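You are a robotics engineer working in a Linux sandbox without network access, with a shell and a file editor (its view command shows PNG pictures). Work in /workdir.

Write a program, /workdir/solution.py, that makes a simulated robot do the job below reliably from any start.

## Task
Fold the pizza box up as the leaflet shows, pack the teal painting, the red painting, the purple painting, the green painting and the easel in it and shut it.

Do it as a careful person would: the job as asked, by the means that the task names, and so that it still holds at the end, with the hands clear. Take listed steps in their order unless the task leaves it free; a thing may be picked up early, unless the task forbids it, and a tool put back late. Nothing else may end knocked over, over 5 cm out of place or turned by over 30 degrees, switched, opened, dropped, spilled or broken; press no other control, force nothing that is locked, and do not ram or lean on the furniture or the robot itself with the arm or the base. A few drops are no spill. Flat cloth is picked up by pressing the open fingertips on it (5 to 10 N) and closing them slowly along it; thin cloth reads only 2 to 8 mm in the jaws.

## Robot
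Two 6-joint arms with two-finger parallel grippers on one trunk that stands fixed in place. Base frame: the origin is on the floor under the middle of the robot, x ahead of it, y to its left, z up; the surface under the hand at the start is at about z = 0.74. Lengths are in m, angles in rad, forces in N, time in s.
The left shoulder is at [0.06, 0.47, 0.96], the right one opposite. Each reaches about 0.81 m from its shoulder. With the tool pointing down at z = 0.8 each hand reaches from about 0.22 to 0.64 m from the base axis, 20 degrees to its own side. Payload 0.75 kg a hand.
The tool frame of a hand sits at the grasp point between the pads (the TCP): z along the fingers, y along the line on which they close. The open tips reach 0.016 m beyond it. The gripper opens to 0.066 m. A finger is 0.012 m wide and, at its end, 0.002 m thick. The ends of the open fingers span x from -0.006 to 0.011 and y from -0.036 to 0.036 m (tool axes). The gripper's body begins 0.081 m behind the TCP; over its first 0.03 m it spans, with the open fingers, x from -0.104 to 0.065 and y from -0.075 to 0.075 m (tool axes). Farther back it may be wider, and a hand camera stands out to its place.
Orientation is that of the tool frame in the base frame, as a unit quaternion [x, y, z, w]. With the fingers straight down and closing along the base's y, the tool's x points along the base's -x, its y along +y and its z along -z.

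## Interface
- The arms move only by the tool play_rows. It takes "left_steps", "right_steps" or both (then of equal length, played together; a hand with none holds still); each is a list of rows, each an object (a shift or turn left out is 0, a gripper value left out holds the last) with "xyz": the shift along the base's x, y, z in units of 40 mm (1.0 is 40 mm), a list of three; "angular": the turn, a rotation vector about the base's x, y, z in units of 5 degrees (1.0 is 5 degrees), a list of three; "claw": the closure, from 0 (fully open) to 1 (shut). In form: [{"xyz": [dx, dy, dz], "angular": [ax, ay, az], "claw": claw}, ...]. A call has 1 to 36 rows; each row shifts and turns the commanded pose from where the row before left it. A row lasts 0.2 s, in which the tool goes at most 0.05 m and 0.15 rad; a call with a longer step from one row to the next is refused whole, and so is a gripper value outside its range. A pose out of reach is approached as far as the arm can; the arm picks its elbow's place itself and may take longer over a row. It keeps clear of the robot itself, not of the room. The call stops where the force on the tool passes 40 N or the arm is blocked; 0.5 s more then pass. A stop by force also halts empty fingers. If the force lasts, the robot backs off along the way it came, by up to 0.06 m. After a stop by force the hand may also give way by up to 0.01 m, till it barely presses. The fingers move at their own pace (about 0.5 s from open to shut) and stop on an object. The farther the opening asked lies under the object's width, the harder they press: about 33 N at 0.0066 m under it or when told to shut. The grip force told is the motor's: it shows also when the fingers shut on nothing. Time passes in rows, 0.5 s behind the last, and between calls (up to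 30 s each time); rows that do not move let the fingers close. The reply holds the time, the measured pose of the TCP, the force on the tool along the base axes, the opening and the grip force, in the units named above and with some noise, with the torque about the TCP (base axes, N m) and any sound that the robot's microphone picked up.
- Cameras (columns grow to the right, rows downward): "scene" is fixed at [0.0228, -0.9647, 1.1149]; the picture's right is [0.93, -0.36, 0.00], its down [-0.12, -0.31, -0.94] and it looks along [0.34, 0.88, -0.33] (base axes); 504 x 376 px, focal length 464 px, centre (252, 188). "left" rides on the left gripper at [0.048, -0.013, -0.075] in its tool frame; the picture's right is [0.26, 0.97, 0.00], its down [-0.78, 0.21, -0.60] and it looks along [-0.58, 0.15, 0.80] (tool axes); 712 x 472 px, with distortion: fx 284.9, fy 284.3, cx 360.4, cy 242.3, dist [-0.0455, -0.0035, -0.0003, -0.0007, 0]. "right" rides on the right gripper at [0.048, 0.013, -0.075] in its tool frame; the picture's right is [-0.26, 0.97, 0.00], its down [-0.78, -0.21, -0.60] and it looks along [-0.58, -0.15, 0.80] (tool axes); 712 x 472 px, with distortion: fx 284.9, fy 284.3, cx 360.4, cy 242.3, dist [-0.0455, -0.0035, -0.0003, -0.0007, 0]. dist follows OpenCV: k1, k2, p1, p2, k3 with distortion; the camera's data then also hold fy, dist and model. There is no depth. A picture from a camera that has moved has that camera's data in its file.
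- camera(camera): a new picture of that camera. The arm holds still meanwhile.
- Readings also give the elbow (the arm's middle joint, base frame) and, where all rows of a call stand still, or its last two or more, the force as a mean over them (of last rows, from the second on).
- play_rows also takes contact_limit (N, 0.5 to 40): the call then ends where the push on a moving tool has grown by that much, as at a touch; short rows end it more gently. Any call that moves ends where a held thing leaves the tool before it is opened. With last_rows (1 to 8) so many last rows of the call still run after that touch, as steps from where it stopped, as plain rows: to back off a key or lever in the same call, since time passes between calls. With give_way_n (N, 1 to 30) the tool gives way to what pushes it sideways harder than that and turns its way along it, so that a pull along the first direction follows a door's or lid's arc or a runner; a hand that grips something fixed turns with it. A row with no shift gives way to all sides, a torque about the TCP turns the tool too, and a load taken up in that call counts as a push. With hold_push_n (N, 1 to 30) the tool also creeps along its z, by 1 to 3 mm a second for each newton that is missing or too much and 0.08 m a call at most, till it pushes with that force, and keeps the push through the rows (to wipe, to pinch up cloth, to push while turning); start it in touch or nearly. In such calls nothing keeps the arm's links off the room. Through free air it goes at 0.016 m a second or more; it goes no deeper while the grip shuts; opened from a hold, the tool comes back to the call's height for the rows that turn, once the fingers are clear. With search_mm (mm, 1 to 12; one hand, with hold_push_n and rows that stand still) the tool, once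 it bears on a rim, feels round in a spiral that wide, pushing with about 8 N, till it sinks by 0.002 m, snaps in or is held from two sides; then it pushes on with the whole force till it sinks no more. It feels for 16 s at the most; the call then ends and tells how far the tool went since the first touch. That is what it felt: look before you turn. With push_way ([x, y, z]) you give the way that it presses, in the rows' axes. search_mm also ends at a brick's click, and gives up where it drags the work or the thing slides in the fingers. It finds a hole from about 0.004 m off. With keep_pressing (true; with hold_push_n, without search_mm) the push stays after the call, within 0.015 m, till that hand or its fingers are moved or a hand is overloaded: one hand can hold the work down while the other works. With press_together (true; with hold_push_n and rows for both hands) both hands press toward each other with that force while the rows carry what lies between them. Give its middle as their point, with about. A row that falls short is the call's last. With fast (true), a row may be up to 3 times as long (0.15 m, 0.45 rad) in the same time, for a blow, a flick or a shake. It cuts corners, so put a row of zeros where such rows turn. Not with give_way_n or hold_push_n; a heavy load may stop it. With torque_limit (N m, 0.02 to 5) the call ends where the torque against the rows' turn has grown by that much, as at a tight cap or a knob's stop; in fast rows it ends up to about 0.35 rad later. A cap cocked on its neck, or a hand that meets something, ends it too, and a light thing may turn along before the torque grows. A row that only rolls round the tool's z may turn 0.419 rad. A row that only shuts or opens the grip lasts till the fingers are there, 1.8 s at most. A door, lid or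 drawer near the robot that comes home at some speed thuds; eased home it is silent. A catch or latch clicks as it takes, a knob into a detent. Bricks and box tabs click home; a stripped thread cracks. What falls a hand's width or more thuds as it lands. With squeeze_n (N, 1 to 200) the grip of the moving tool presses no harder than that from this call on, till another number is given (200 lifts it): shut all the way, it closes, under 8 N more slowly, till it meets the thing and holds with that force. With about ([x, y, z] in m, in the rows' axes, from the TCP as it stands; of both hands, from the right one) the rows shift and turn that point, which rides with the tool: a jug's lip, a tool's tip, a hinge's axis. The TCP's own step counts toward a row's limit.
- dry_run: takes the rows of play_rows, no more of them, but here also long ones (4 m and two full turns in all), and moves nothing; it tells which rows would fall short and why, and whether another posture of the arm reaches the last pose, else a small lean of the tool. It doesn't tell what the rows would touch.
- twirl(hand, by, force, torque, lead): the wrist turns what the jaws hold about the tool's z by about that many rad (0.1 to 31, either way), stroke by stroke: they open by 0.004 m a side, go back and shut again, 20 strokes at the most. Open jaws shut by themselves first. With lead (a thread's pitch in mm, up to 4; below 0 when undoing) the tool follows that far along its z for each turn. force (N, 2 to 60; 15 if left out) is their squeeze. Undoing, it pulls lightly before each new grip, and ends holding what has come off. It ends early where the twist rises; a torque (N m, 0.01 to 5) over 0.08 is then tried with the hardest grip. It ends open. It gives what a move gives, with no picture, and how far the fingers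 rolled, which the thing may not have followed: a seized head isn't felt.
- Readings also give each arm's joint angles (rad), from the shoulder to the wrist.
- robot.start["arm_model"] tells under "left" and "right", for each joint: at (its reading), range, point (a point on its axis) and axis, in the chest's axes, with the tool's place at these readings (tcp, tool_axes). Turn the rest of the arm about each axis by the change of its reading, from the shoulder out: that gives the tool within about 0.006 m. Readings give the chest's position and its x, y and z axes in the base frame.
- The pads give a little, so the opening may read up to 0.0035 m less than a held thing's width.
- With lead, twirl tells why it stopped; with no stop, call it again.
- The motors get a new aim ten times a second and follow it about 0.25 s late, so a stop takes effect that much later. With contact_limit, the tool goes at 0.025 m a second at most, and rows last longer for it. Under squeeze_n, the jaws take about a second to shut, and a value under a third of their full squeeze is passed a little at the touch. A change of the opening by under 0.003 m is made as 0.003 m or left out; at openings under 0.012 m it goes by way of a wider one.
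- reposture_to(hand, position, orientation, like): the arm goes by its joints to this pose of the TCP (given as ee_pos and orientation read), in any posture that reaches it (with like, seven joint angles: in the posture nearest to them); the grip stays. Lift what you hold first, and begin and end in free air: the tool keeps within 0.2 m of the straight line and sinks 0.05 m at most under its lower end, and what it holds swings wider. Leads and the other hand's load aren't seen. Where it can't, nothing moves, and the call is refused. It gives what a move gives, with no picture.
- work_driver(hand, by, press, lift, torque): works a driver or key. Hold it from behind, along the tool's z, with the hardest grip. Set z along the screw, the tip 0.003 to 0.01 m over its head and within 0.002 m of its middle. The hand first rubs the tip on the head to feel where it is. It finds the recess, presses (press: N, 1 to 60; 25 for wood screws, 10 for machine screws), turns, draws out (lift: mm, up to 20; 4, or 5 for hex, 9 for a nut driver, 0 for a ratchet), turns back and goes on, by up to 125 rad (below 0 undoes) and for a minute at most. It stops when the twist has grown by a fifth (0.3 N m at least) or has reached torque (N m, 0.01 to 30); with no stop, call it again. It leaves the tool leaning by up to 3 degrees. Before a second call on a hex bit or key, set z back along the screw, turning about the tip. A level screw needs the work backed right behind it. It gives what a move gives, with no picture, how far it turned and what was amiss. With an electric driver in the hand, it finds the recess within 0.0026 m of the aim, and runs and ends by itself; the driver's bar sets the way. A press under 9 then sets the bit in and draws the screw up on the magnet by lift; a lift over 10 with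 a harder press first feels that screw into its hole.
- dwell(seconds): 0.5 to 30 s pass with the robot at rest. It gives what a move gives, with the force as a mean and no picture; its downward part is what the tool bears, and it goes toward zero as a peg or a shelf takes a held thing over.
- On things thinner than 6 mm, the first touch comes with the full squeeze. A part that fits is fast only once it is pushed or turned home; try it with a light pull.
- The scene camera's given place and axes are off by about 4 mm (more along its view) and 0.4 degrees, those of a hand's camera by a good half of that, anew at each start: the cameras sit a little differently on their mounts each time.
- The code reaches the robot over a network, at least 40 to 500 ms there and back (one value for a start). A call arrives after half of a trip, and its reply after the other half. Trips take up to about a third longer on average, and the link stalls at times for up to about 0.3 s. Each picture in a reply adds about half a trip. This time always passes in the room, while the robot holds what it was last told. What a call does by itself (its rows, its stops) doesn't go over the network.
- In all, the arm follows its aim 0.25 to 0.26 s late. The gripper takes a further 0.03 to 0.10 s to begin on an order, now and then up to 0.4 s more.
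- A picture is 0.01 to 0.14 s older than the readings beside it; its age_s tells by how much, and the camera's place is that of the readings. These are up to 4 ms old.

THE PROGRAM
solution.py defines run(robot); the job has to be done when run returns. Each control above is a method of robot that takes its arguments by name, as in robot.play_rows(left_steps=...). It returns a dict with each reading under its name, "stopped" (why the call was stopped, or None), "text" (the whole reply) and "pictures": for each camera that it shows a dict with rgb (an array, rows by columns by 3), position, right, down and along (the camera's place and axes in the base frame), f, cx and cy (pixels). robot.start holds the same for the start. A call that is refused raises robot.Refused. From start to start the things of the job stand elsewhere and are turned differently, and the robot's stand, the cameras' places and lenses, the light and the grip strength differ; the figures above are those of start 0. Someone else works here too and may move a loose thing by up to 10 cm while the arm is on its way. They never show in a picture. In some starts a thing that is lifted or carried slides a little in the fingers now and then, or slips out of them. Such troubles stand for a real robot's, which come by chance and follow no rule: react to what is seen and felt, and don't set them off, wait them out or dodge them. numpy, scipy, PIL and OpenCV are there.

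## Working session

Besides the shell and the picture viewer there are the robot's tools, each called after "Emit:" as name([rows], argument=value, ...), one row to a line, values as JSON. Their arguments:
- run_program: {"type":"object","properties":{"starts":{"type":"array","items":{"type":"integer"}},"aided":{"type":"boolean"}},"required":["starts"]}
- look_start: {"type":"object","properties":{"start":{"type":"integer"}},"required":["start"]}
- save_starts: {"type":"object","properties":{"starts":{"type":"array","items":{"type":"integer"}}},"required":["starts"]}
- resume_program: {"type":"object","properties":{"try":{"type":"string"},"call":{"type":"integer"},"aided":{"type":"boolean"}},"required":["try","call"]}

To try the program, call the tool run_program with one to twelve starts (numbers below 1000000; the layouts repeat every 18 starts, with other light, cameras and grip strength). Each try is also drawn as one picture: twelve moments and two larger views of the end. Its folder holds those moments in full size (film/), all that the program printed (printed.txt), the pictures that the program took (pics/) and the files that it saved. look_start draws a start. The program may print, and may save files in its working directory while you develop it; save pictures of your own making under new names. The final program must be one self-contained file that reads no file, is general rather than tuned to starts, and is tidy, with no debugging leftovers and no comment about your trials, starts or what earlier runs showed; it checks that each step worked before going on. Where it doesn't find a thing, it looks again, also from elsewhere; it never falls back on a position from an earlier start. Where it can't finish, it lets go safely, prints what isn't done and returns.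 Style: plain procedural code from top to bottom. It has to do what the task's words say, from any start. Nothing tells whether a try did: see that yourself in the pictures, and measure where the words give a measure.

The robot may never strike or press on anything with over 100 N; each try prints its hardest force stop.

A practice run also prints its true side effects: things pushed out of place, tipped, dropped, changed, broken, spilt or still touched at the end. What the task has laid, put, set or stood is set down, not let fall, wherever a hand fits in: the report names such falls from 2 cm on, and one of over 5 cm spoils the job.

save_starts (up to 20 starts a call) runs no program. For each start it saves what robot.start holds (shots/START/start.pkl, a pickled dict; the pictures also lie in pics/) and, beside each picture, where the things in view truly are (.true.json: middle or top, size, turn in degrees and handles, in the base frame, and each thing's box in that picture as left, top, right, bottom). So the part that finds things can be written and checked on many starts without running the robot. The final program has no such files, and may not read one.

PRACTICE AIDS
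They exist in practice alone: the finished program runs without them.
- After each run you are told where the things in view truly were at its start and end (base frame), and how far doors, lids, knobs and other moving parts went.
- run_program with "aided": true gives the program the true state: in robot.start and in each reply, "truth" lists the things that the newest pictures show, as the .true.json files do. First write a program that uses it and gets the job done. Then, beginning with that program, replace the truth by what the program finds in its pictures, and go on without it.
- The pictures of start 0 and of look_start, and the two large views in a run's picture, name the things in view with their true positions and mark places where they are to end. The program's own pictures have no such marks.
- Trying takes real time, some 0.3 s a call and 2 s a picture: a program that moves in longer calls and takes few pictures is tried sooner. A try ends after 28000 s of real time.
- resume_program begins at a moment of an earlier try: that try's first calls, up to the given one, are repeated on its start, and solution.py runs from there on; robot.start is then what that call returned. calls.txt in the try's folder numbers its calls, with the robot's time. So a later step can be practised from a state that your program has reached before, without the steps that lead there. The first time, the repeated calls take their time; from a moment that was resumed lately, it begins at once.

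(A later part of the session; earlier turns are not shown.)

```bash
cd /workdir; ls; ls src dev tmp runs | head -200; wc -l src/*.py; cat mk.sh last.sh
```

```text
__pycache__
dev
last.sh
mk.sh
pics
runs
shots
solution.py
src
start0
tmp
dev:
boxm.py
e1.py
e2.py
e3.py
kin.py
x1.py
x10.py
x11.py
x12.py
x13.py
x14.py
x15.py
x16.py
x17.py
x18.py
x19.py
x2.py
x20.py
x21.py
x22.py
x23.py
x24.py
x3.py
x4.py
x5.py
x6.py
x7.py
x8.py
x9.py

runs:
002_start0
003_start1
003_start16
004_start16
005_start16
006_start16
007_start16
008_start16
009_start16
010_start16
011_start16
012_start16
013_start16
014_start16
015_start16
016_start10
016_start5
017_start5
018_start5
019_start5
020_start5
021_start5
022_start13
023_start5
024_start5
025_start5
026_start5
027_start5
028_start5
029_start5
030_start5
031_start5
032_start5
033_start5
034_start5
035_start5
036_start5
037_start5
038_start16
039_start16
040_start16
041_start16
042_start16
043_start16
044_start16
045_start16
046_start16
047_start16
048_start16
049_start16
050_start16
051_start16
052_start16
053_start16
054_start16

src:
a_core.py
b_box.py
c_survey.py
dev.py
e_fold.py

tmp:
a.png
b.png
ba.pkl
ba.py
c.png
calib.pkl
calib.py
cam.py
ck51.pkl
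e_fold_old.py
fr.py
kfit.py
lag.py
lag2.py
lag3.py
layouts.png
layouts.py
m_left_0.png
m_left_1.png
m_right_0.png
m_right_1.png
m_scene_0.png
m_scene_1.png
mont.py
off.py
port.py
rect.py
stiff.py
stiff2.py
stiff3.py
t1.py
t2.py
  354 src/a_core.py
  249 src/b_box.py
   63 src/c_survey.py
  136 src/dev.py
  329 src/e_fold.py
 1131 total
#!/bin/bash
# usage: mk.sh exp.py [checkpoint.pkl | runfolder call]
cd /workdir
{ cat src/[a-c]_*.py; cat src/[e-y]_*.py 2>/dev/null; cat src/dev.py
if [ -n "$3" ]; then python3 -c "
import pickle,base64
print('CK = %r' % base64.b64encode(pickle.load(open('runs/$2/cks.pkl','rb'))[$3]).decode())"
elif [ -n "$2" ]; then echo "CK = '$(base64 -w0 $2)'"; else echo "CK = None"; fi
cat $1; } > solution.py
python3 -m py_compile solution.py
#!/bin/bash
d=$(ls -d /workdir/runs/* | tail -1); echo $d; head -${1:-14} $d/printed.txt | cut -c1-${2:-160}
```

```bash
cd /workdir; cat src/a_core.py
```

```text
"""Fold a pizza box from its flat blank, pack four paintings and an easel in it, and shut it."""
from types import SimpleNamespace

import cv2
import numpy as np
from scipy.ndimage import map_coordinates
from scipy.optimize import least_squares
from scipy.spatial.transform import Rotation

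HANDS = ("left", "right")
JOINTS = [0, 1, 3, 4, 5, 6]     # the third of the seven listed joints is a dummy
TABLE = 0.74
TIP = 0.0152                    # the fingertips lie this far beyond the TCP
JAW = 0.066
EX, EY, EZ = np.eye(3)
DOWN = np.diag([-1.0, 1.0, -1.0])
BODY_X = 0.185                  # the hands have to stay ahead of the robot's body
HULL = np.array([[0, 78, -72], [0, -78, -72], [0, 78, -96], [0, -78, -96], [60, 0, -75], [-104, 0, -120], [0, 0, 15]]) / 1000
# Balls that cover a hand: middle in the tool frame, radius.
BALLS = np.array([[4, 0, 2, 14], [0, 0, -35, 32], [0, 55, -84, 30], [0, -55, -84, 30], [0, 0, -84, 32], [52, 0, -82, 28],
                  [-50, 0, -120, 32], [-82, 0, -120, 30], [0, 0, -130, 42], [0, 0, -190, 45]]) / 1000


class Failed(Exception):
    """A step could not be done."""


# ---------------------------------------------------------------- rotations

def turn(axis, angle):
    """Rotation matrix about a unit axis (angle in rad)."""
    x, y, z = axis
    c, s = np.cos(angle), np.sin(angle)
    k = 1 - c
    return np.array([[c + x * x * k, x * y * k - z * s, x * z * k + y * s],
                     [y * x * k + z * s, c + y * y * k, y * z * k - x * s],
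                     [z * x * k - y * s, z * y * k + x * s, c + z * z * k]])


def deg(axis, angle):
    return turn(axis, np.radians(angle))


def from_vec(vec):
    angle = np.linalg.norm(vec)
    return turn(np.asarray(vec) / angle, angle) if angle > 1e-12 else np.eye(3)


def to_vec(rot):
    vec = 0.5 * np.array([rot[2, 1] - rot[1, 2], rot[0, 2] - rot[2, 0], rot[1, 0] - rot[0, 1]])
    sine, cosine = np.linalg.norm(vec), 0.5 * (np.trace(rot) - 1)
    if cosine < -0.9:
        return Rotation.from_matrix(rot).as_rotvec()
    return vec * (np.arctan2(sine, cosine) / sine) if sine > 1e-12 else vec


def nearest_rotation(matrix):
    u, _, vt = np.linalg.svd(matrix)
    return u @ vt


def unit(vec):
    return np.asarray(vec, float) / np.linalg.norm(vec)


def mm(*values):
    return np.array(values, float) / 1000


# ---------------------------------------------------------------- arm model

# The tool rests short of its command: per joint by friction (against the last motion) and by sag.
# Parameters: command offset (6), friction (6), sag per N m (4), friction per N m (2).
LAG_GUESS = 1e-3 * np.array([0, 0, 0, 0, 0, 0, 2.4, 4, 8.3, 2.2, 3.6, 2.6, -2.1, -2.4, -11, -6, 1.25, -0.55])
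LAG_SPREAD = 1e-3 * np.array([4, 4, 4, 10, 10, 10, 1, 2.5, 2.5, 1, 1.5, 1, 0.4, 0.6, 3, 2, 0.3, 0.3])
# The readings are off by joint zeros (6) and flex per N m (2); the camera by its mount (3 + 3).
FLAW_GUESS = np.r_[np.zeros(6), -0.0008, -0.0014, np.zeros(6)]
FLAW_SPREAD = np.r_[0.01, 0.015, 0.015, 0.04, 0.04, 0.05, 0.0006, 0.001, [0.002] * 3, [0.004] * 3]
STIFFNESS = np.array([215, 215, 200, 45, 48, 35.0])     # N m / rad


def make_arm(start, hand):
    model = start["arm_model"][hand]
    chest, origin = np.array(start["chest axes"]).T, np.array(start["chest position"])
    axes = np.array(model["axis"])[JOINTS] @ chest.T
    arm = SimpleNamespace(
        hand=hand, at=np.array(model["at"])[JOINTS], limits=np.array(model["range"])[JOINTS],
        points=np.array(model["point"])[JOINTS] @ chest.T + origin,
        axes=axes / np.linalg.norm(axes, axis=1)[:, None], tcp=chest @ model["tcp"] + origin,
        tool=nearest_rotation(chest @ np.array(model["tool_axes"]).T),
        flaw=FLAW_GUESS.copy(), lag=LAG_GUESS.copy(), lag_cov=np.diag(LAG_SPREAD ** 2), side=np.zeros(6),
        aim=None, anchor=None)
    read_arm(arm, start)
    arm.command = command_for(arm, arm.q)
    arm.claw = 1 - arm.opening / JAW
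    return arm


def chain(arm, q):
    """TCP position and rotation, and each joint's point and axis, at these joint angles."""
    rot, shift, points, axes = np.eye(3), np.zeros(3), [], []
    for point, axis, angle in zip(arm.points, arm.axes, q - arm.at):
        points.append(rot @ point + shift)
        axes.append(rot @ axis)
        rot = rot @ turn(axis, angle)
        shift = points[-1] - rot @ point
    return rot @ arm.tcp + shift, rot @ arm.tool, np.array(points), np.array(axes)


def jacobian(pos, points, axes):
    return np.vstack([np.cross(axes, pos - points).T, axes.T])


def solve_joints(arm, pos, rot, q):
    """Joint angles near q for a pose, and what is left of the pose error."""
    for _ in range(50):
        p, r, points, axes = chain(arm, q)
        error = np.r_[pos - p, to_vec(rot @ r.T)]
        if np.abs(error).max() < 2e-5:
            break
        jac = jacobian(p, points, axes)
        step = np.linalg.solve(jac.T @ jac + 1e-5 * np.eye(6), jac.T @ error)
        q = np.clip(q + step * min(1, 0.3 / np.abs(step).max()), *arm.limits.T)
    return q, np.abs(error).max()


def weight_torques(arm, q):
    pos, rot, points, axes = chain(arm, q)
    torques = np.zeros(6)
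    for count, centre, mass in ((2, (points[1] + points[2]) / 2, 0.8), (3, (points[2] + points[4]) / 2, 0.9),
                                (6, pos - 0.13 * rot[:, 2], 1.0)):
        lever = centre - points[:count]
        torques[:count] += 9.81 * mass * (axes[:count, 1] * lever[:, 0] - axes[:count, 0] * lever[:, 1])
    return torques


def joint_error(flaw, torques):
    """True joint angles less the read ones."""
    return flaw[:6] + np.r_[0, flaw[6:8] * (torques[1:3] - [7.0, 4.0]), 0, 0, 0]


def read_arm(arm, reply):
    hand = arm.hand
    arm.read = np.array(reply[hand + "_ee_pos"]), Rotation.from_quat(reply[hand + "_orientation"]).as_matrix()
    arm.q = solve_joints(arm, *arm.read, np.array(reply[hand + "_joint angles"])[JOINTS])[0]
    arm.opening = reply[hand + "_opening"]
    arm.force = np.array(reply[hand + "_ft_force"])


def true_joints(arm):
    return arm.q + joint_error(arm.flaw, weight_torques(arm, arm.q))


def true_pose(arm):
    return chain(arm, true_joints(arm))[:2]


def lag_terms(arm, q, side):
    """Matrix from the lag parameters to the command's lead over the pose (position, rotation)."""
    pos, rot, points, axes = chain(arm, q)
    jac, torques = jacobian(pos, points, axes), weight_torques(arm, q)
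    offset = np.eye(6)
    offset[3:, 3:] = rot
    return pos, rot, jac, np.hstack([offset, jac * side, (jac * torques)[:, 1:5], (jac * side * np.abs(torques))[:, 1:3]])


def command_for(arm, q, wrench=np.zeros(6)):
    """The command for a pose. While the tool presses, friction is not allowed for, so that the force stays steady."""
    pos, rot, jac, terms = lag_terms(arm, q, arm.side * max(1 - np.linalg.norm(wrench[:3]) / 8, 0))
    lead = terms @ arm.lag + jac @ (jac.T @ wrench / STIFFNESS)
    return pos + lead[:3], from_vec(lead[3:]) @ rot


def friction_at(arm, tip, a, b):
    """The force that the joints' friction takes from a fingertip that stands still while the tool turns from a to b."""
    q = solve_joints(arm, a.pos, a.rot, posture_for(arm, a.pos, a.rot))[0]
    side = np.clip((solve_joints(arm, b.pos, b.rot, q)[0] - q) / 0.02, -1, 1)
    lead = side * (arm.lag[6:12] + np.r_[0, arm.lag[16:] * np.abs(weight_torques(arm, q)[1:3]), 0, 0, 0])
    jac = jacobian(tip, *chain(arm, q)[2:])[:3]
    return np.linalg.solve(jac / STIFFNESS @ jac.T, jac @ lead)


def learn_lag(arm):
    """Kalman update of the lag model from a move that ended in free air."""
    pos, rot, _, terms = lag_terms(arm, arm.q, arm.side)
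    lead = np.r_[arm.command[0] - pos, to_vec(arm.command[1] @ rot.T)]
    cov = arm.lag_cov + np.diag(np.r_[[0.0005] * 3, [0.001] * 3, np.zeros(12)] ** 2)
    spread = terms @ cov @ terms.T + np.diag(np.r_[[0.0006] * 3, [0.0025] * 3] ** 2)
    surprise = lead - terms @ arm.lag
    if surprise @ np.linalg.solve(spread, surprise) > 60:
        cov = cov + np.diag(np.r_[surprise[:3], [np.linalg.norm(surprise[3:])] * 3, np.zeros(12)] ** 2)
        spread = terms @ cov @ terms.T + np.diag(np.r_[[0.0006] * 3, [0.0025] * 3] ** 2)
    gain = cov @ terms.T @ np.linalg.inv(spread)
    arm.lag = arm.lag + gain @ surprise
    arm.lag_cov = cov - gain @ terms @ cov


# ---------------------------------------------------------------- motion

def take_reply(job, reply):
    job.reply = reply
    for arm in job.arms.values():
        read_arm(arm, reply)
    return reply


def pose(pos, rot, opening=None, wrench=np.zeros(6)):
    """A point of a path: true TCP pose, jaw opening, and the force and torque that the tool is to exert."""
    return SimpleNamespace(pos=np.array(pos, float), rot=rot, opening=opening, wrench=wrench)


def commands_along(arm, path):
    """Commanded poses that make the true tool follow a path, with friction and sag allowed for."""
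    q_true, anchor, commands = true_joints(arm), arm.anchor if arm.aim else arm.q, []
    for point in path:
        q_true, miss = solve_joints(arm, point.pos, point.rot, q_true)
        if miss > 0.003:
            raise Failed("the %s arm cannot reach %s" % (arm.hand, np.round(point.pos, 3)))
        q = q_true - joint_error(arm.flaw, weight_torques(arm, q_true))
        reverse = (q - anchor) * arm.side < -0.0015
        onward = ((q - anchor) * arm.side > 0) | ((arm.side == 0) & (np.abs(q - anchor) > 0.0015))
        arm.side = np.where(reverse | onward, np.sign(q - anchor), arm.side)
        anchor = np.where(reverse | onward, q, anchor)
        commands.append((*command_for(arm, q, point.wrench), point.opening))
    arm.aim, arm.anchor = path[-1], anchor
    return commands


def play(job, paths, free=True, **options):
    """Plays one path per hand, a row per point. free: the tools end touching nothing stiff."""
    count = max(len(path) for path in paths.values())
    commands = {hand: commands_along(job.arms[hand], path + path[-1:] * (count - len(path)))
                for hand, path in paths.items()}
    rows = {hand: [] for hand in paths}
    for index in range(count):
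        steps = {}
        for hand in paths:
            arm, (pos, rot, opening) = job.arms[hand], commands[hand][index]
            claw = arm.claw if opening is None else float(np.clip(1 - opening / JAW, 0, 1))
            steps[hand] = pos - arm.command[0], to_vec(rot @ arm.command[1].T), claw
            arm.command, arm.claw = (pos, rot), claw
        parts = 1 + int(max(max(np.linalg.norm(s) / 0.048, np.linalg.norm(t) / 0.145) for s, t, _ in steps.values()))
        for hand, (shift, spin, claw) in steps.items():
            rows[hand] += [{"xyz": (shift / 0.04 / parts).tolist(),
                            "angular": (np.degrees(spin) / 5 / parts).tolist(), "claw": claw}] * parts
    total = len(rows[next(iter(rows))])
    for first in range(0, total, 36):
        steps = {hand + "_steps": hand_rows[first:first + 36] for hand, hand_rows in rows.items()}
        reply = take_reply(job, job.robot.play_rows(**steps, **options))
        if reply["stopped"]:
            for hand in paths:
                arm = job.arms[hand]
                arm.side, arm.aim = np.zeros(6), None
                arm.command, arm.claw = command_for(arm, arm.q), 1 - arm.opening / JAW
                arm.lag_cov[:6, :6] += np.diag(LAG_SPREAD[:6] ** 2)
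            return False
    if free:
        for hand in paths:
            learn_lag(job.arms[hand])
            job.arms[hand].aim = None
    return True


def between(a, b, step, ease=False):
    """Points from a (left out) to b, at most step metres or 6 * step rad apart."""
    spin = to_vec(b.rot @ a.rot.T)
    size = max(np.linalg.norm(b.pos - a.pos) / step, np.linalg.norm(spin) / min(6 * step, 0.13),
               np.linalg.norm(b.wrench[:3] - a.wrench[:3]) / (1500 * step))
    jaws = a.opening is not None and b.opening is not None
    if jaws:
        size = max(size, abs(b.opening - a.opening) / (2 * step))
    shares = list(np.linspace(0, 1, int(size) + 2)[1:])
    if ease and size > 1:
        shares[-1:] = [1 - 0.4 * shares[0], 1 - 0.1 * shares[0], 1]
    return [pose(a.pos + t * (b.pos - a.pos), from_vec(t * spin) @ a.rot,
                 a.opening + t * (b.opening - a.opening) if jaws else b.opening, a.wrench + t * (b.wrench - a.wrench))
            for t in shares]


def path_through(job, hand, points, step, start=None):
    last, path = start or job.arms[hand].aim or pose(*true_pose(job.arms[hand])), []
    for index, point in enumerate(points):
        path += between(last, point, step, ease=index == len(points) - 1 and step > 0.008)
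        last = point
    return path


def move(job, hand, *points, step=0.025, free=True, start=None, **options):
    """Straight moves through the given points."""
    return play(job, {hand: path_through(job, hand, points, step, start)}, free, **options)


def settle(job, hand, point, tolerance=0.0008):
    """Corrects what is left of the position error in free air."""
    for _ in range(3):
        if np.linalg.norm(true_pose(job.arms[hand])[0] - point.pos) < tolerance:
            break
        play(job, {hand: [point] * 2})


def swing(job, hand, point, like=None):
    """A long move through free air, straight in the joints so that the wrist never flips."""
    arm = job.arms[hand]
    q0 = true_joints(arm)
    q1, miss = solve_joints(arm, point.pos, point.rot, posture_for(arm, point.pos, point.rot) if like is None else like)
    if miss > 0.003:
        raise Failed("the %s arm cannot reach %s" % (hand, np.round(point.pos, 3)))
    count = 2 + int(max(np.abs(q1 - q0).max() / 0.11, np.linalg.norm(point.pos - chain(arm, q0)[0]) / 0.03))
    shares = list(np.linspace(0, 1, count + 1)[1:-1]) + [1 - 0.4 / count, 1 - 0.1 / count, 1]
    return play(job, {hand: [pose(*chain(arm, q0 + t * (q1 - q0))[:2], point.opening) for t in shares]})


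def posture_for(arm, pos, rot):
    """A first guess of the joints for a pose: elbow up, wrist bent down."""
    wrist = pos - 0.2 * rot[:, 2] - arm.points[1]
    q = np.array([np.arctan2(wrist[1], wrist[0]) * arm.axes[0, 2], 0.4, 1.4, 0.0, 1.2, 0.0])
    reached = chain(arm, q)[1]
    lean = np.cross(reached[:, 2], rot[:, 2])
    spin = to_vec(rot @ (from_vec(lean) @ reached).T)
    q[5] = np.clip(spin @ rot[:, 2] * np.sign(chain(arm, q)[3][5] @ reached[:, 2]), -3, 3)
    return q


def reachable(arm, point, margin=0.05):
    """Joints for a pose if the arm gets there well inside its limits and off its singular postures."""
    q, miss = solve_joints(arm, point.pos, point.rot, posture_for(arm, point.pos, point.rot))
    inside = np.all(q > arm.limits[:, 0] + margin) and np.all(q < arm.limits[:, 1] - margin)
    return q if miss < 0.001 and inside and q[2] > 0.5 and q[4] > 0.2 else None


def balls_of(arm, q):
    """Middles and radii of balls that cover a hand and its forearm."""
    pos, rot, points, _ = chain(arm, q)
    forearm = points[4] + np.linspace(0, 1, 6)[:, None] * (points[2] - points[4])
    return np.vstack([pos + BALLS[:, :3] @ rot.T, forearm]), np.r_[BALLS[:, 3], [0.045] * 6]


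def gap_between(a, b):
    return (np.linalg.norm(a[0][:, None] - b[0][None], axis=2) - a[1][:, None] - b[1][None]).min()


def ease_of(arm, points, other=None):
    """The least room (rad) along a path to a joint limit, a singular posture, the robot's body or the other
    arm's balls; below 0: no way."""
    q, room = posture_for(arm, points[0].pos, points[0].rot), 0.5
    for point in points[:1] + [p for a, b in zip(points, points[1:]) for p in between(a, b, 0.03)]:
        q, miss = solve_joints(arm, point.pos, point.rot, q)
        if miss > 0.001:
            return -1 - miss
        gap = (point.pos + HULL @ point.rot.T)[:, 0].min() - BODY_X
        if other:
            gap = min(gap, gap_between(balls_of(arm, q), other) / 2)
        room = min(room, (q - arm.limits[:, 0]).min(), (arm.limits[:, 1] - q).min(), q[2] - 0.4, abs(q[4]) - 0.15, 20 * gap)
    return room
```

```bash
cd /workdir; cat src/b_box.py src/c_survey.py
```

```text
# ---------------------------------------------------------------- the box

# Box frame: origin on the table under the middle of the floor, y toward the slotted front wall, z up.
# Each panel: parent, a point of its crease, the crease's axis, its outline in the flat blank (mm),
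# and which edges of the outline are cut. "far" is +x, "near" is -x.
CARD = 0.003


def make_panels():
    def whole(half):
        return half + [(-x, y) for x, y in half[::-1]]

    panels = {
        "floor": (None, (0, 0), (1, 0), whole([(96.5, -91.5), (96.5, 91.5)]), ()),
        "front": ("floor", (0, 91.5), (1, 0), whole([(98, 91.5), (98, 139.6)]), (0, 2)),
        "top": ("front", (0, 139.6), (1, 0), whole([(93.8, 139.6), (93.8, 146.3)]), (0, 2)),
        "inner": ("top", (0, 146.3), (1, 0), whole([(93.8, 146.3), (91.1, 192.6), (70, 192.6), (69, 195.6),
                                                    (36, 195.6), (35, 192.6)]), tuple(range(11))),
        "back": ("floor", (0, -91.5), (-1, 0), whole([(96.5, -139.6), (96.5, -91.5)]), (0, 2)),
        "lid": ("back", (0, -139.6), (-1, 0), whole([(93.3, -313.6), (93.3, -139.6)]), ()),
        "flap": ("lid", (0, -313.6), (-1, 0), whole([(76, -354.3), (87.8, -313.6)]), (0, 2, 3))}
    for sign, name in ((1, "far"), (-1, "near")):
        for part, parent, point, axis, outline, cut in (
                ("side", "floor", (96.5, 0), (0, -sign), [(96.5, -88.2), (144.7, -88.2), (144.7, 88.2), (96.5, 88.2)], (1,)),
                ("front ear", name + " side", (0, 88.2), (1, 0),
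                 [(99.1, 88.2), (142.8, 88.2), (142.8, 128.3), (132.9, 148.2), (99.1, 148.2)], (1, 2, 3, 4)),
                ("back ear", name + " side", (0, -88.2), (-1, 0),
                 [(99.4, -88.2), (142.9, -88.2), (142.9, -124.2), (133, -144), (99.4, -144)], (1, 2, 3, 4)),
                ("wing", "lid", (93.3, 0), (0, -sign), [(93.3, -306.9), (132.5, -291.7), (132.5, -190.3), (120, -166.9),
                                                        (110, -154.5), (101, -148.6), (93.3, -146.6)], (0, 1, 2, 3, 4, 5))):
            panels[name + " " + part] = (parent, (sign * point[0], point[1]), axis,
                                         [(sign * x, y) for x, y in outline], cut)
    made = {}
    for name, (parent, point, axis, outline, cut) in panels.items():
        outline = np.array(outline, float) / 1000
        along = np.roll(outline, -1, axis=0) - outline
        sense = np.sign(np.sum(outline[:, 0] * along[:, 1] - outline[:, 1] * along[:, 0]))
        outward = sense * np.c_[along[:, 1], -along[:, 0]] / np.linalg.norm(along, axis=1)[:, None]
        made[name] = SimpleNamespace(parent=parent, pivot=np.r_[mm(*point), CARD / 2], axis=np.r_[axis, 0.0],
                                     outline=outline, outward=outward, cut=cut)
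    return made


PANELS = make_panels()
CREASES = [name for name in PANELS if name != "floor"]


def box_frame(place):
    """Rotation and origin of the box frame for a place (x, y, yaw)."""
    return turn(EZ, place[2]), np.r_[place[:2], TABLE]


def panel_frames(place, folds):
    """For each panel the rotation and shift that take flat-blank points to the base frame (folds in degrees)."""
    frames = {"floor": box_frame(place)}
    for name in CREASES:
        panel = PANELS[name]
        rot, shift = frames[panel.parent]
        folded = rot @ deg(panel.axis, folds[name])
        frames[name] = folded, shift + (rot - folded) @ panel.pivot
    return frames


def edge_samples(name, edges, spacing):
    """Points along edges of a panel's outline, and the outward direction at each."""
    panel, points, outward = PANELS[name], [np.zeros((0, 2))], [np.zeros((0, 2))]
    for index in edges:
        a, b = panel.outline[index], panel.outline[(index + 1) % len(panel.outline)]
        count = int(np.linalg.norm(b - a) / spacing)
        if count >= 2:
            points.append(a + (np.arange(count)[:, None] + 1) / (count + 1) * (b - a))
            outward.append(np.tile(panel.outward[index], (count, 1)))
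    return np.vstack(points), np.vstack(outward)


def blank_outline():
    """Samples of the flat blank's outer outline (the narrow slits left out)."""
    parts = [edge_samples(name, panel.cut[:-1] if "ear" in name else panel.cut, 0.004)
             for name, panel in PANELS.items() if name not in ("front", "top", "back")]
    return np.vstack([part[0] for part in parts]), np.vstack([part[1] for part in parts])


# ---------------------------------------------------------------- pictures

def project(view, points, rot=None, pos=None):
    """Pixels of base-frame points, and whether each lies within the lens's field."""
    local = (points - (view.pos if pos is None else pos)) @ (view.rot if rot is None else rot)
    depth = np.maximum(local[..., 2], 1e-4)
    x, y = local[..., 0] / depth, local[..., 1] / depth
    k1, k2, p1, p2, k3 = view.dist
    r2 = np.minimum(x * x + y * y, 3.6)
    gain = 1 + r2 * (k1 + r2 * (k2 + r2 * k3))
    u = (x * gain + 2 * p1 * x * y + p2 * (r2 + 2 * x * x)) * view.lens[0, 0] + view.lens[0, 2]
    v = (y * gain + p1 * (r2 + 2 * y * y) + 2 * p2 * x * y) * view.lens[1, 1] + view.lens[1, 2]
    height, width = view.rgb.shape[:2]
    seen = (local[..., 2] > 0.01) & (r2 < 3.5) & (u > 0) & (v > 0) & (u < width - 1) & (v < height - 1)
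    return np.stack([u, v], axis=-1), seen


def sample(image, pixels, outside=np.nan):
    return map_coordinates(image, [pixels[..., 1], pixels[..., 0]], order=1, cval=outside)


def camera_pose(arm, view, flaw):
    """Where a hand's camera truly was, for given flaws of the arm."""
    pos, rot = chain(arm, view.q + joint_error(flaw, view.torques))[:2]
    return rot @ from_vec(flaw[11:14]) @ view.mount[0], pos + rot @ (view.mount[1] + flaw[8:11])


def make_view(job, camera, picture):
    rgb = np.asarray(picture["rgb"])[..., :3]
    smooth = cv2.GaussianBlur(rgb.astype(np.float32), (0, 0), 0.7)
    total = smooth.sum(axis=2)
    view = SimpleNamespace(
        camera=camera, rgb=rgb, smooth=smooth, light=total / 3, warmth=(smooth[..., 0] - smooth[..., 2]) / (total + 30),
        lens=np.array([[picture["f"], 0, picture["cx"]], [0, picture.get("fy", picture["f"]), picture["cy"]], [0, 0, 1]]),
        dist=np.array(picture.get("dist", [0] * 5), float), pos=np.array(picture["position"], float),
        rot=nearest_rotation(np.array([picture["right"], picture["down"], picture["along"]], float).T))
    black = (view.light < 75) & (view.warmth < 0.06)
    view.hidden = cv2.dilate(cv2.morphologyEx(black.astype(np.uint8), cv2.MORPH_OPEN, np.ones((5, 5))),
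                             np.ones((5, 5))).astype(np.float32)
    if camera in job.arms:
        arm = job.arms[camera]
        view.q, view.torques = arm.q.copy(), weight_torques(arm, arm.q)
        view.mount = arm.read[1].T @ view.rot, arm.read[1].T @ (view.pos - arm.read[0])
        view.rot, view.pos = camera_pose(arm, view, arm.flaw)
    return view


def look(job, camera):
    return make_view(job, camera, job.robot.camera(camera=camera)["pictures"][camera])


def top_down(view, image, xs, ys, height):
    """An image resampled on a level plane: rows along the base's x, columns along its y."""
    grid = np.stack([*np.meshgrid(xs, ys, indexing="ij"), np.full((len(xs), len(ys)), height)], axis=-1)
    pixels, seen = project(view, grid)
    pixels = pixels.astype(np.float32)
    seen &= cv2.remap(view.hidden, pixels[..., 0], pixels[..., 1], cv2.INTER_LINEAR) < 0.5
    return cv2.remap(image, pixels[..., 0], pixels[..., 1], cv2.INTER_LINEAR), seen


def search_blank(views):
    """Coarse place of the flat blank: its shape is matched against the brown areas on the table."""
    cell = 0.006
    xs, ys = np.arange(-0.25, 1.05, cell), np.arange(-1.1, 0.75, cell)
    votes = np.zeros((len(xs), len(ys)), np.float32)
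    for view in views:
        warmth, seen = top_down(view, view.warmth, xs, ys, TABLE)
        seen &= np.hypot(*np.meshgrid(xs - view.pos[0], ys - view.pos[1], indexing="ij")) < 0.55
        if seen.sum() > 500:
            low, high = np.percentile(warmth[seen], [10, 90])
            votes += seen * np.clip((warmth - (low + high) / 2) / 0.03, -1, 1)
    votes, best = np.clip(votes, -1, 1), (-np.inf, None)
    for yaw in np.radians(np.arange(-180, 180, 5)):
        shape = np.zeros((141, 141), np.uint8)
        for panel in PANELS.values():
            corners = panel.outline @ turn(EZ, yaw)[:2, :2].T / cell + 70
            cv2.fillPoly(shape, [np.round(corners[:, ::-1]).astype(np.int32)], 1)
        template = 2.0 * shape - cv2.dilate(shape, np.ones((11, 11)))
        score = cv2.matchTemplate(votes, template.astype(np.float32), cv2.TM_CCORR)
        row, column = np.unravel_index(score.argmax(), score.shape)
        if score.max() > best[0]:
            best = score.max(), np.array([xs[row + 70], ys[column + 70], yaw])
    return best[1]


def find_edges(view, pixels, normals, reach):
    """Along each normal, the offset of the strongest step from card to table, and whether there is one."""
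    offsets = np.arange(-reach - 2, reach + 2.01, 0.5)
    line = pixels[:, None] + offsets[None, :, None] * normals[:, None]
    profile = np.where(sample(view.hidden, line, 1) > 0, np.nan, sample(view.warmth, line))
    drop, offsets = np.nan_to_num(profile[:, :-4] - profile[:, 4:]), offsets[2:-2]
    peak = np.clip((drop * (1 - 0.3 * np.abs(offsets) / reach)).argmax(axis=1), 1, len(offsets) - 2)
    before, at, after = (drop[np.arange(len(peak)), peak + shift] for shift in (-1, 0, 1))
    fine = 0.5 * np.clip(0.5 * (before - after) / np.minimum(before - 2 * at + after, -1e-9), -1, 1)
    return offsets[peak] + fine, (at > 0.025) & (before > 0) & (after > 0)


def edge_normals(view, points, along, outward, rot=None, pos=None):
    """Pixels of edge points, unit normals of the edges in the picture (outward), and which are in view."""
    pixels, seen = project(view, points, rot, pos)
    tangent = project(view, points + 0.001 * along, rot, pos)[0] - pixels
    normals = np.c_[tangent[:, 1], -tangent[:, 0]] / (np.linalg.norm(tangent, axis=1)[:, None] + 1e-9)
    facing = ((project(view, points + 0.001 * outward, rot, pos)[0] - pixels) * normals).sum(axis=1)
    return pixels, normals * np.where(facing < 0, -1, 1)[:, None], seen


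def register_blank(view, place, reaches, nudge=(0, 0, 0)):
    """Fits the camera's pose to the flat blank's outline; returns the matched edges and their share."""
    flat, flat_out = blank_outline()
    box_rot, box_pos = box_frame(place)
    outward = np.c_[flat_out, np.zeros(len(flat))] @ box_rot.T
    rot, pos = from_vec(nudge) @ view.rot, view.pos
    for reach in reaches:
        facing = ((pos - box_pos - np.c_[flat, np.zeros(len(flat))] @ box_rot.T) * outward).sum(axis=1) > 0
        local = np.c_[flat, np.where(facing, 0, CARD)]
        points = local @ box_rot.T + box_pos
        pixels, normals, seen = edge_normals(view, points, np.cross(EZ, outward), outward, rot, pos)
        seen &= sample(view.hidden, pixels, 1) == 0
        offsets, found = find_edges(view, pixels, normals, reach)
        found &= seen
        target = (pixels + offsets[:, None] * normals)[found]

        def misses(x):
            r, p = from_vec(x[:3]) @ rot, pos + x[3:]
            edges = ((project(view, points[found], r, p)[0] - target) * normals[found]).sum(axis=1)
            return np.r_[edges, (p - view.pos) * reach / 0.06, to_vec(r @ view.rot.T) * reach / 0.3]

        fit = least_squares(misses, np.zeros(6), loss="cauchy", f_scale=reach / 4, x_scale=[1, 1, 1, 0.3, 0.3, 0.3],
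                            max_nfev=12)
        rot, pos = from_vec(fit.x[:3]) @ rot, pos + fit.x[3:]
    good = np.abs(fit.fun[:-6]) < 1.0
    return SimpleNamespace(view=view, local=local[found][good], target=target[good], normals=normals[found][good],
                           count=good.sum(), share=good.sum() / max(seen.sum(), 1))


def match_blank(view, place, sure):
    """register_blank from several first guesses; None if the outline is not there."""
    best = register_blank(view, place, (12, 8, 5, 3) if sure else (40, 30, 20, 12, 8, 5, 3))
    for nudge in np.vstack([np.zeros(3), 0.07 * np.eye(3), -0.07 * np.eye(3)]):
        if best.share > 0.75:
            break
        other = register_blank(view, place, (40, 30, 20, 12, 8, 5, 3), nudge)
        best = other if other.count > best.count else best
    return best if best.share > 0.55 and best.count > 50 else None


def fit_flaws(job):
    """Joint zeros, flex and camera mounts of both arms, and the blank's places, from all matched outlines."""
    arms = [job.arms[hand] for hand in HANDS]
    first = np.r_[arms[0].flaw, arms[1].flaw, np.ravel(job.places)]

    def misses(x):
        flaws, rows = dict(zip(HANDS, x[:28].reshape(2, 14))), []
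        for index, match in job.matches:
            view, (box_rot, box_pos) = match.view, box_frame(x[28:].reshape(-1, 3)[index])
            rot, pos = camera_pose(job.arms[view.camera], view, flaws[view.camera])
            pixels = project(view, match.local @ box_rot.T + box_pos, rot, pos)[0]
            rows.append(((pixels - match.target) * match.normals).sum(axis=1) * np.sqrt(12 / match.count))
        return np.concatenate(rows + [(flaw - FLAW_GUESS) / FLAW_SPREAD for flaw in flaws.values()]
                              + [(x[28:] - first[28:]) / 0.1])

    x = least_squares(misses, first, x_scale=np.r_[FLAW_SPREAD, FLAW_SPREAD, [0.01] * (len(first) - 28)], max_nfev=10).x
    arms[0].flaw, arms[1].flaw = x[:14], x[14:28]
    job.places = list(x[28:].reshape(-1, 3))
    job.place = job.places[-1]


# ---------------------------------------------------------------- finding the blank, calibrating

def make_job(robot):
    job = SimpleNamespace(robot=robot, reply=robot.start, arms={hand: make_arm(robot.start, hand) for hand in HANDS},
                          folds=dict.fromkeys(CREASES, 0.0), matches=[], places=[], place=None)
    return job


def in_box(job, *coordinates):
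    """Base-frame point for box coordinates in mm."""
    rot, origin = box_frame(job.place)
    return origin + rot @ mm(*coordinates)


def viewpoint(target, distance, heading, pitch, opening=0.0, roll=0.0):
    """A pose whose camera sees the target above the fingertips. The tool is turned by heading about the
    vertical; at pitch 0 it points down, above 0 it points toward where the camera looks."""
    rot = deg(EZ, heading) @ deg(EY, -pitch) @ deg(EX, roll) @ DOWN
    return pose(target - rot @ (distance * unit([-0.3, 0, 0.95]) + [0.048, 0, -0.075]), rot, opening)


def park(job, hand):
    side = 1 if hand == "left" else -1
    swing(job, hand, pose([0.33, side * 0.42, 1.02], DOWN))


def calibrate_from(job, hand, point):
    """Takes one picture of the flat blank for the calibration."""
    if reachable(job.arms[hand], point) is None:
        return False
    swing(job, hand, point)
    match = match_blank(look(job, hand), job.place, sure=sum(m.view.camera == hand for _, m in job.matches) >= 3)
    if match:
        job.matches.append((len(job.places) - 1, match))
        fit_flaws(job)
    return match is not None


def survey(job):
    """Finds the blank, and with it as the pattern finds how the right arm's readings are off."""
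    park(job, "left")
    views = []
    for x, y in ((0.36, -0.28), (0.36, -0.12), (0.36, -0.45), (0.44, -0.28)):
        swing(job, "right", pose([x, y, 1.0], deg(EY, 12) @ DOWN, 0.0))
        views.append(look(job, "right"))
        job.place = search_blank(views)
        match = match_blank(views[-1], job.place, sure=False)
        if match and match.count > 150:
            break
    else:
        raise Failed("the flat box was not found")
    job.places, job.matches = [job.place], [(0, match)]
    fit_flaws(job)
    good = 0
    for x, y, distance, heading, pitch, roll in (
            (0, -40, 0.30, 60, 0, 0), (0, 60, 0.24, 100, 15, 0), (0, 100, 0.22, 40, 10, 20), (0, 80, 0.22, 0, 25, 0),
            (0, 20, 0.24, -20, -15, -20), (0, -120, 0.24, -80, 10, 0), (0, -220, 0.22, -120, -10, 0),
            (0, -200, 0.24, -30, 10, 20), (0, 0, 0.26, 150, -15, 0)):
        good += calibrate_from(job, "right", viewpoint(in_box(job, x, y, 0), distance, heading, pitch, roll=roll))
    if good < 4:
        raise Failed("the flat box could not be measured")
```

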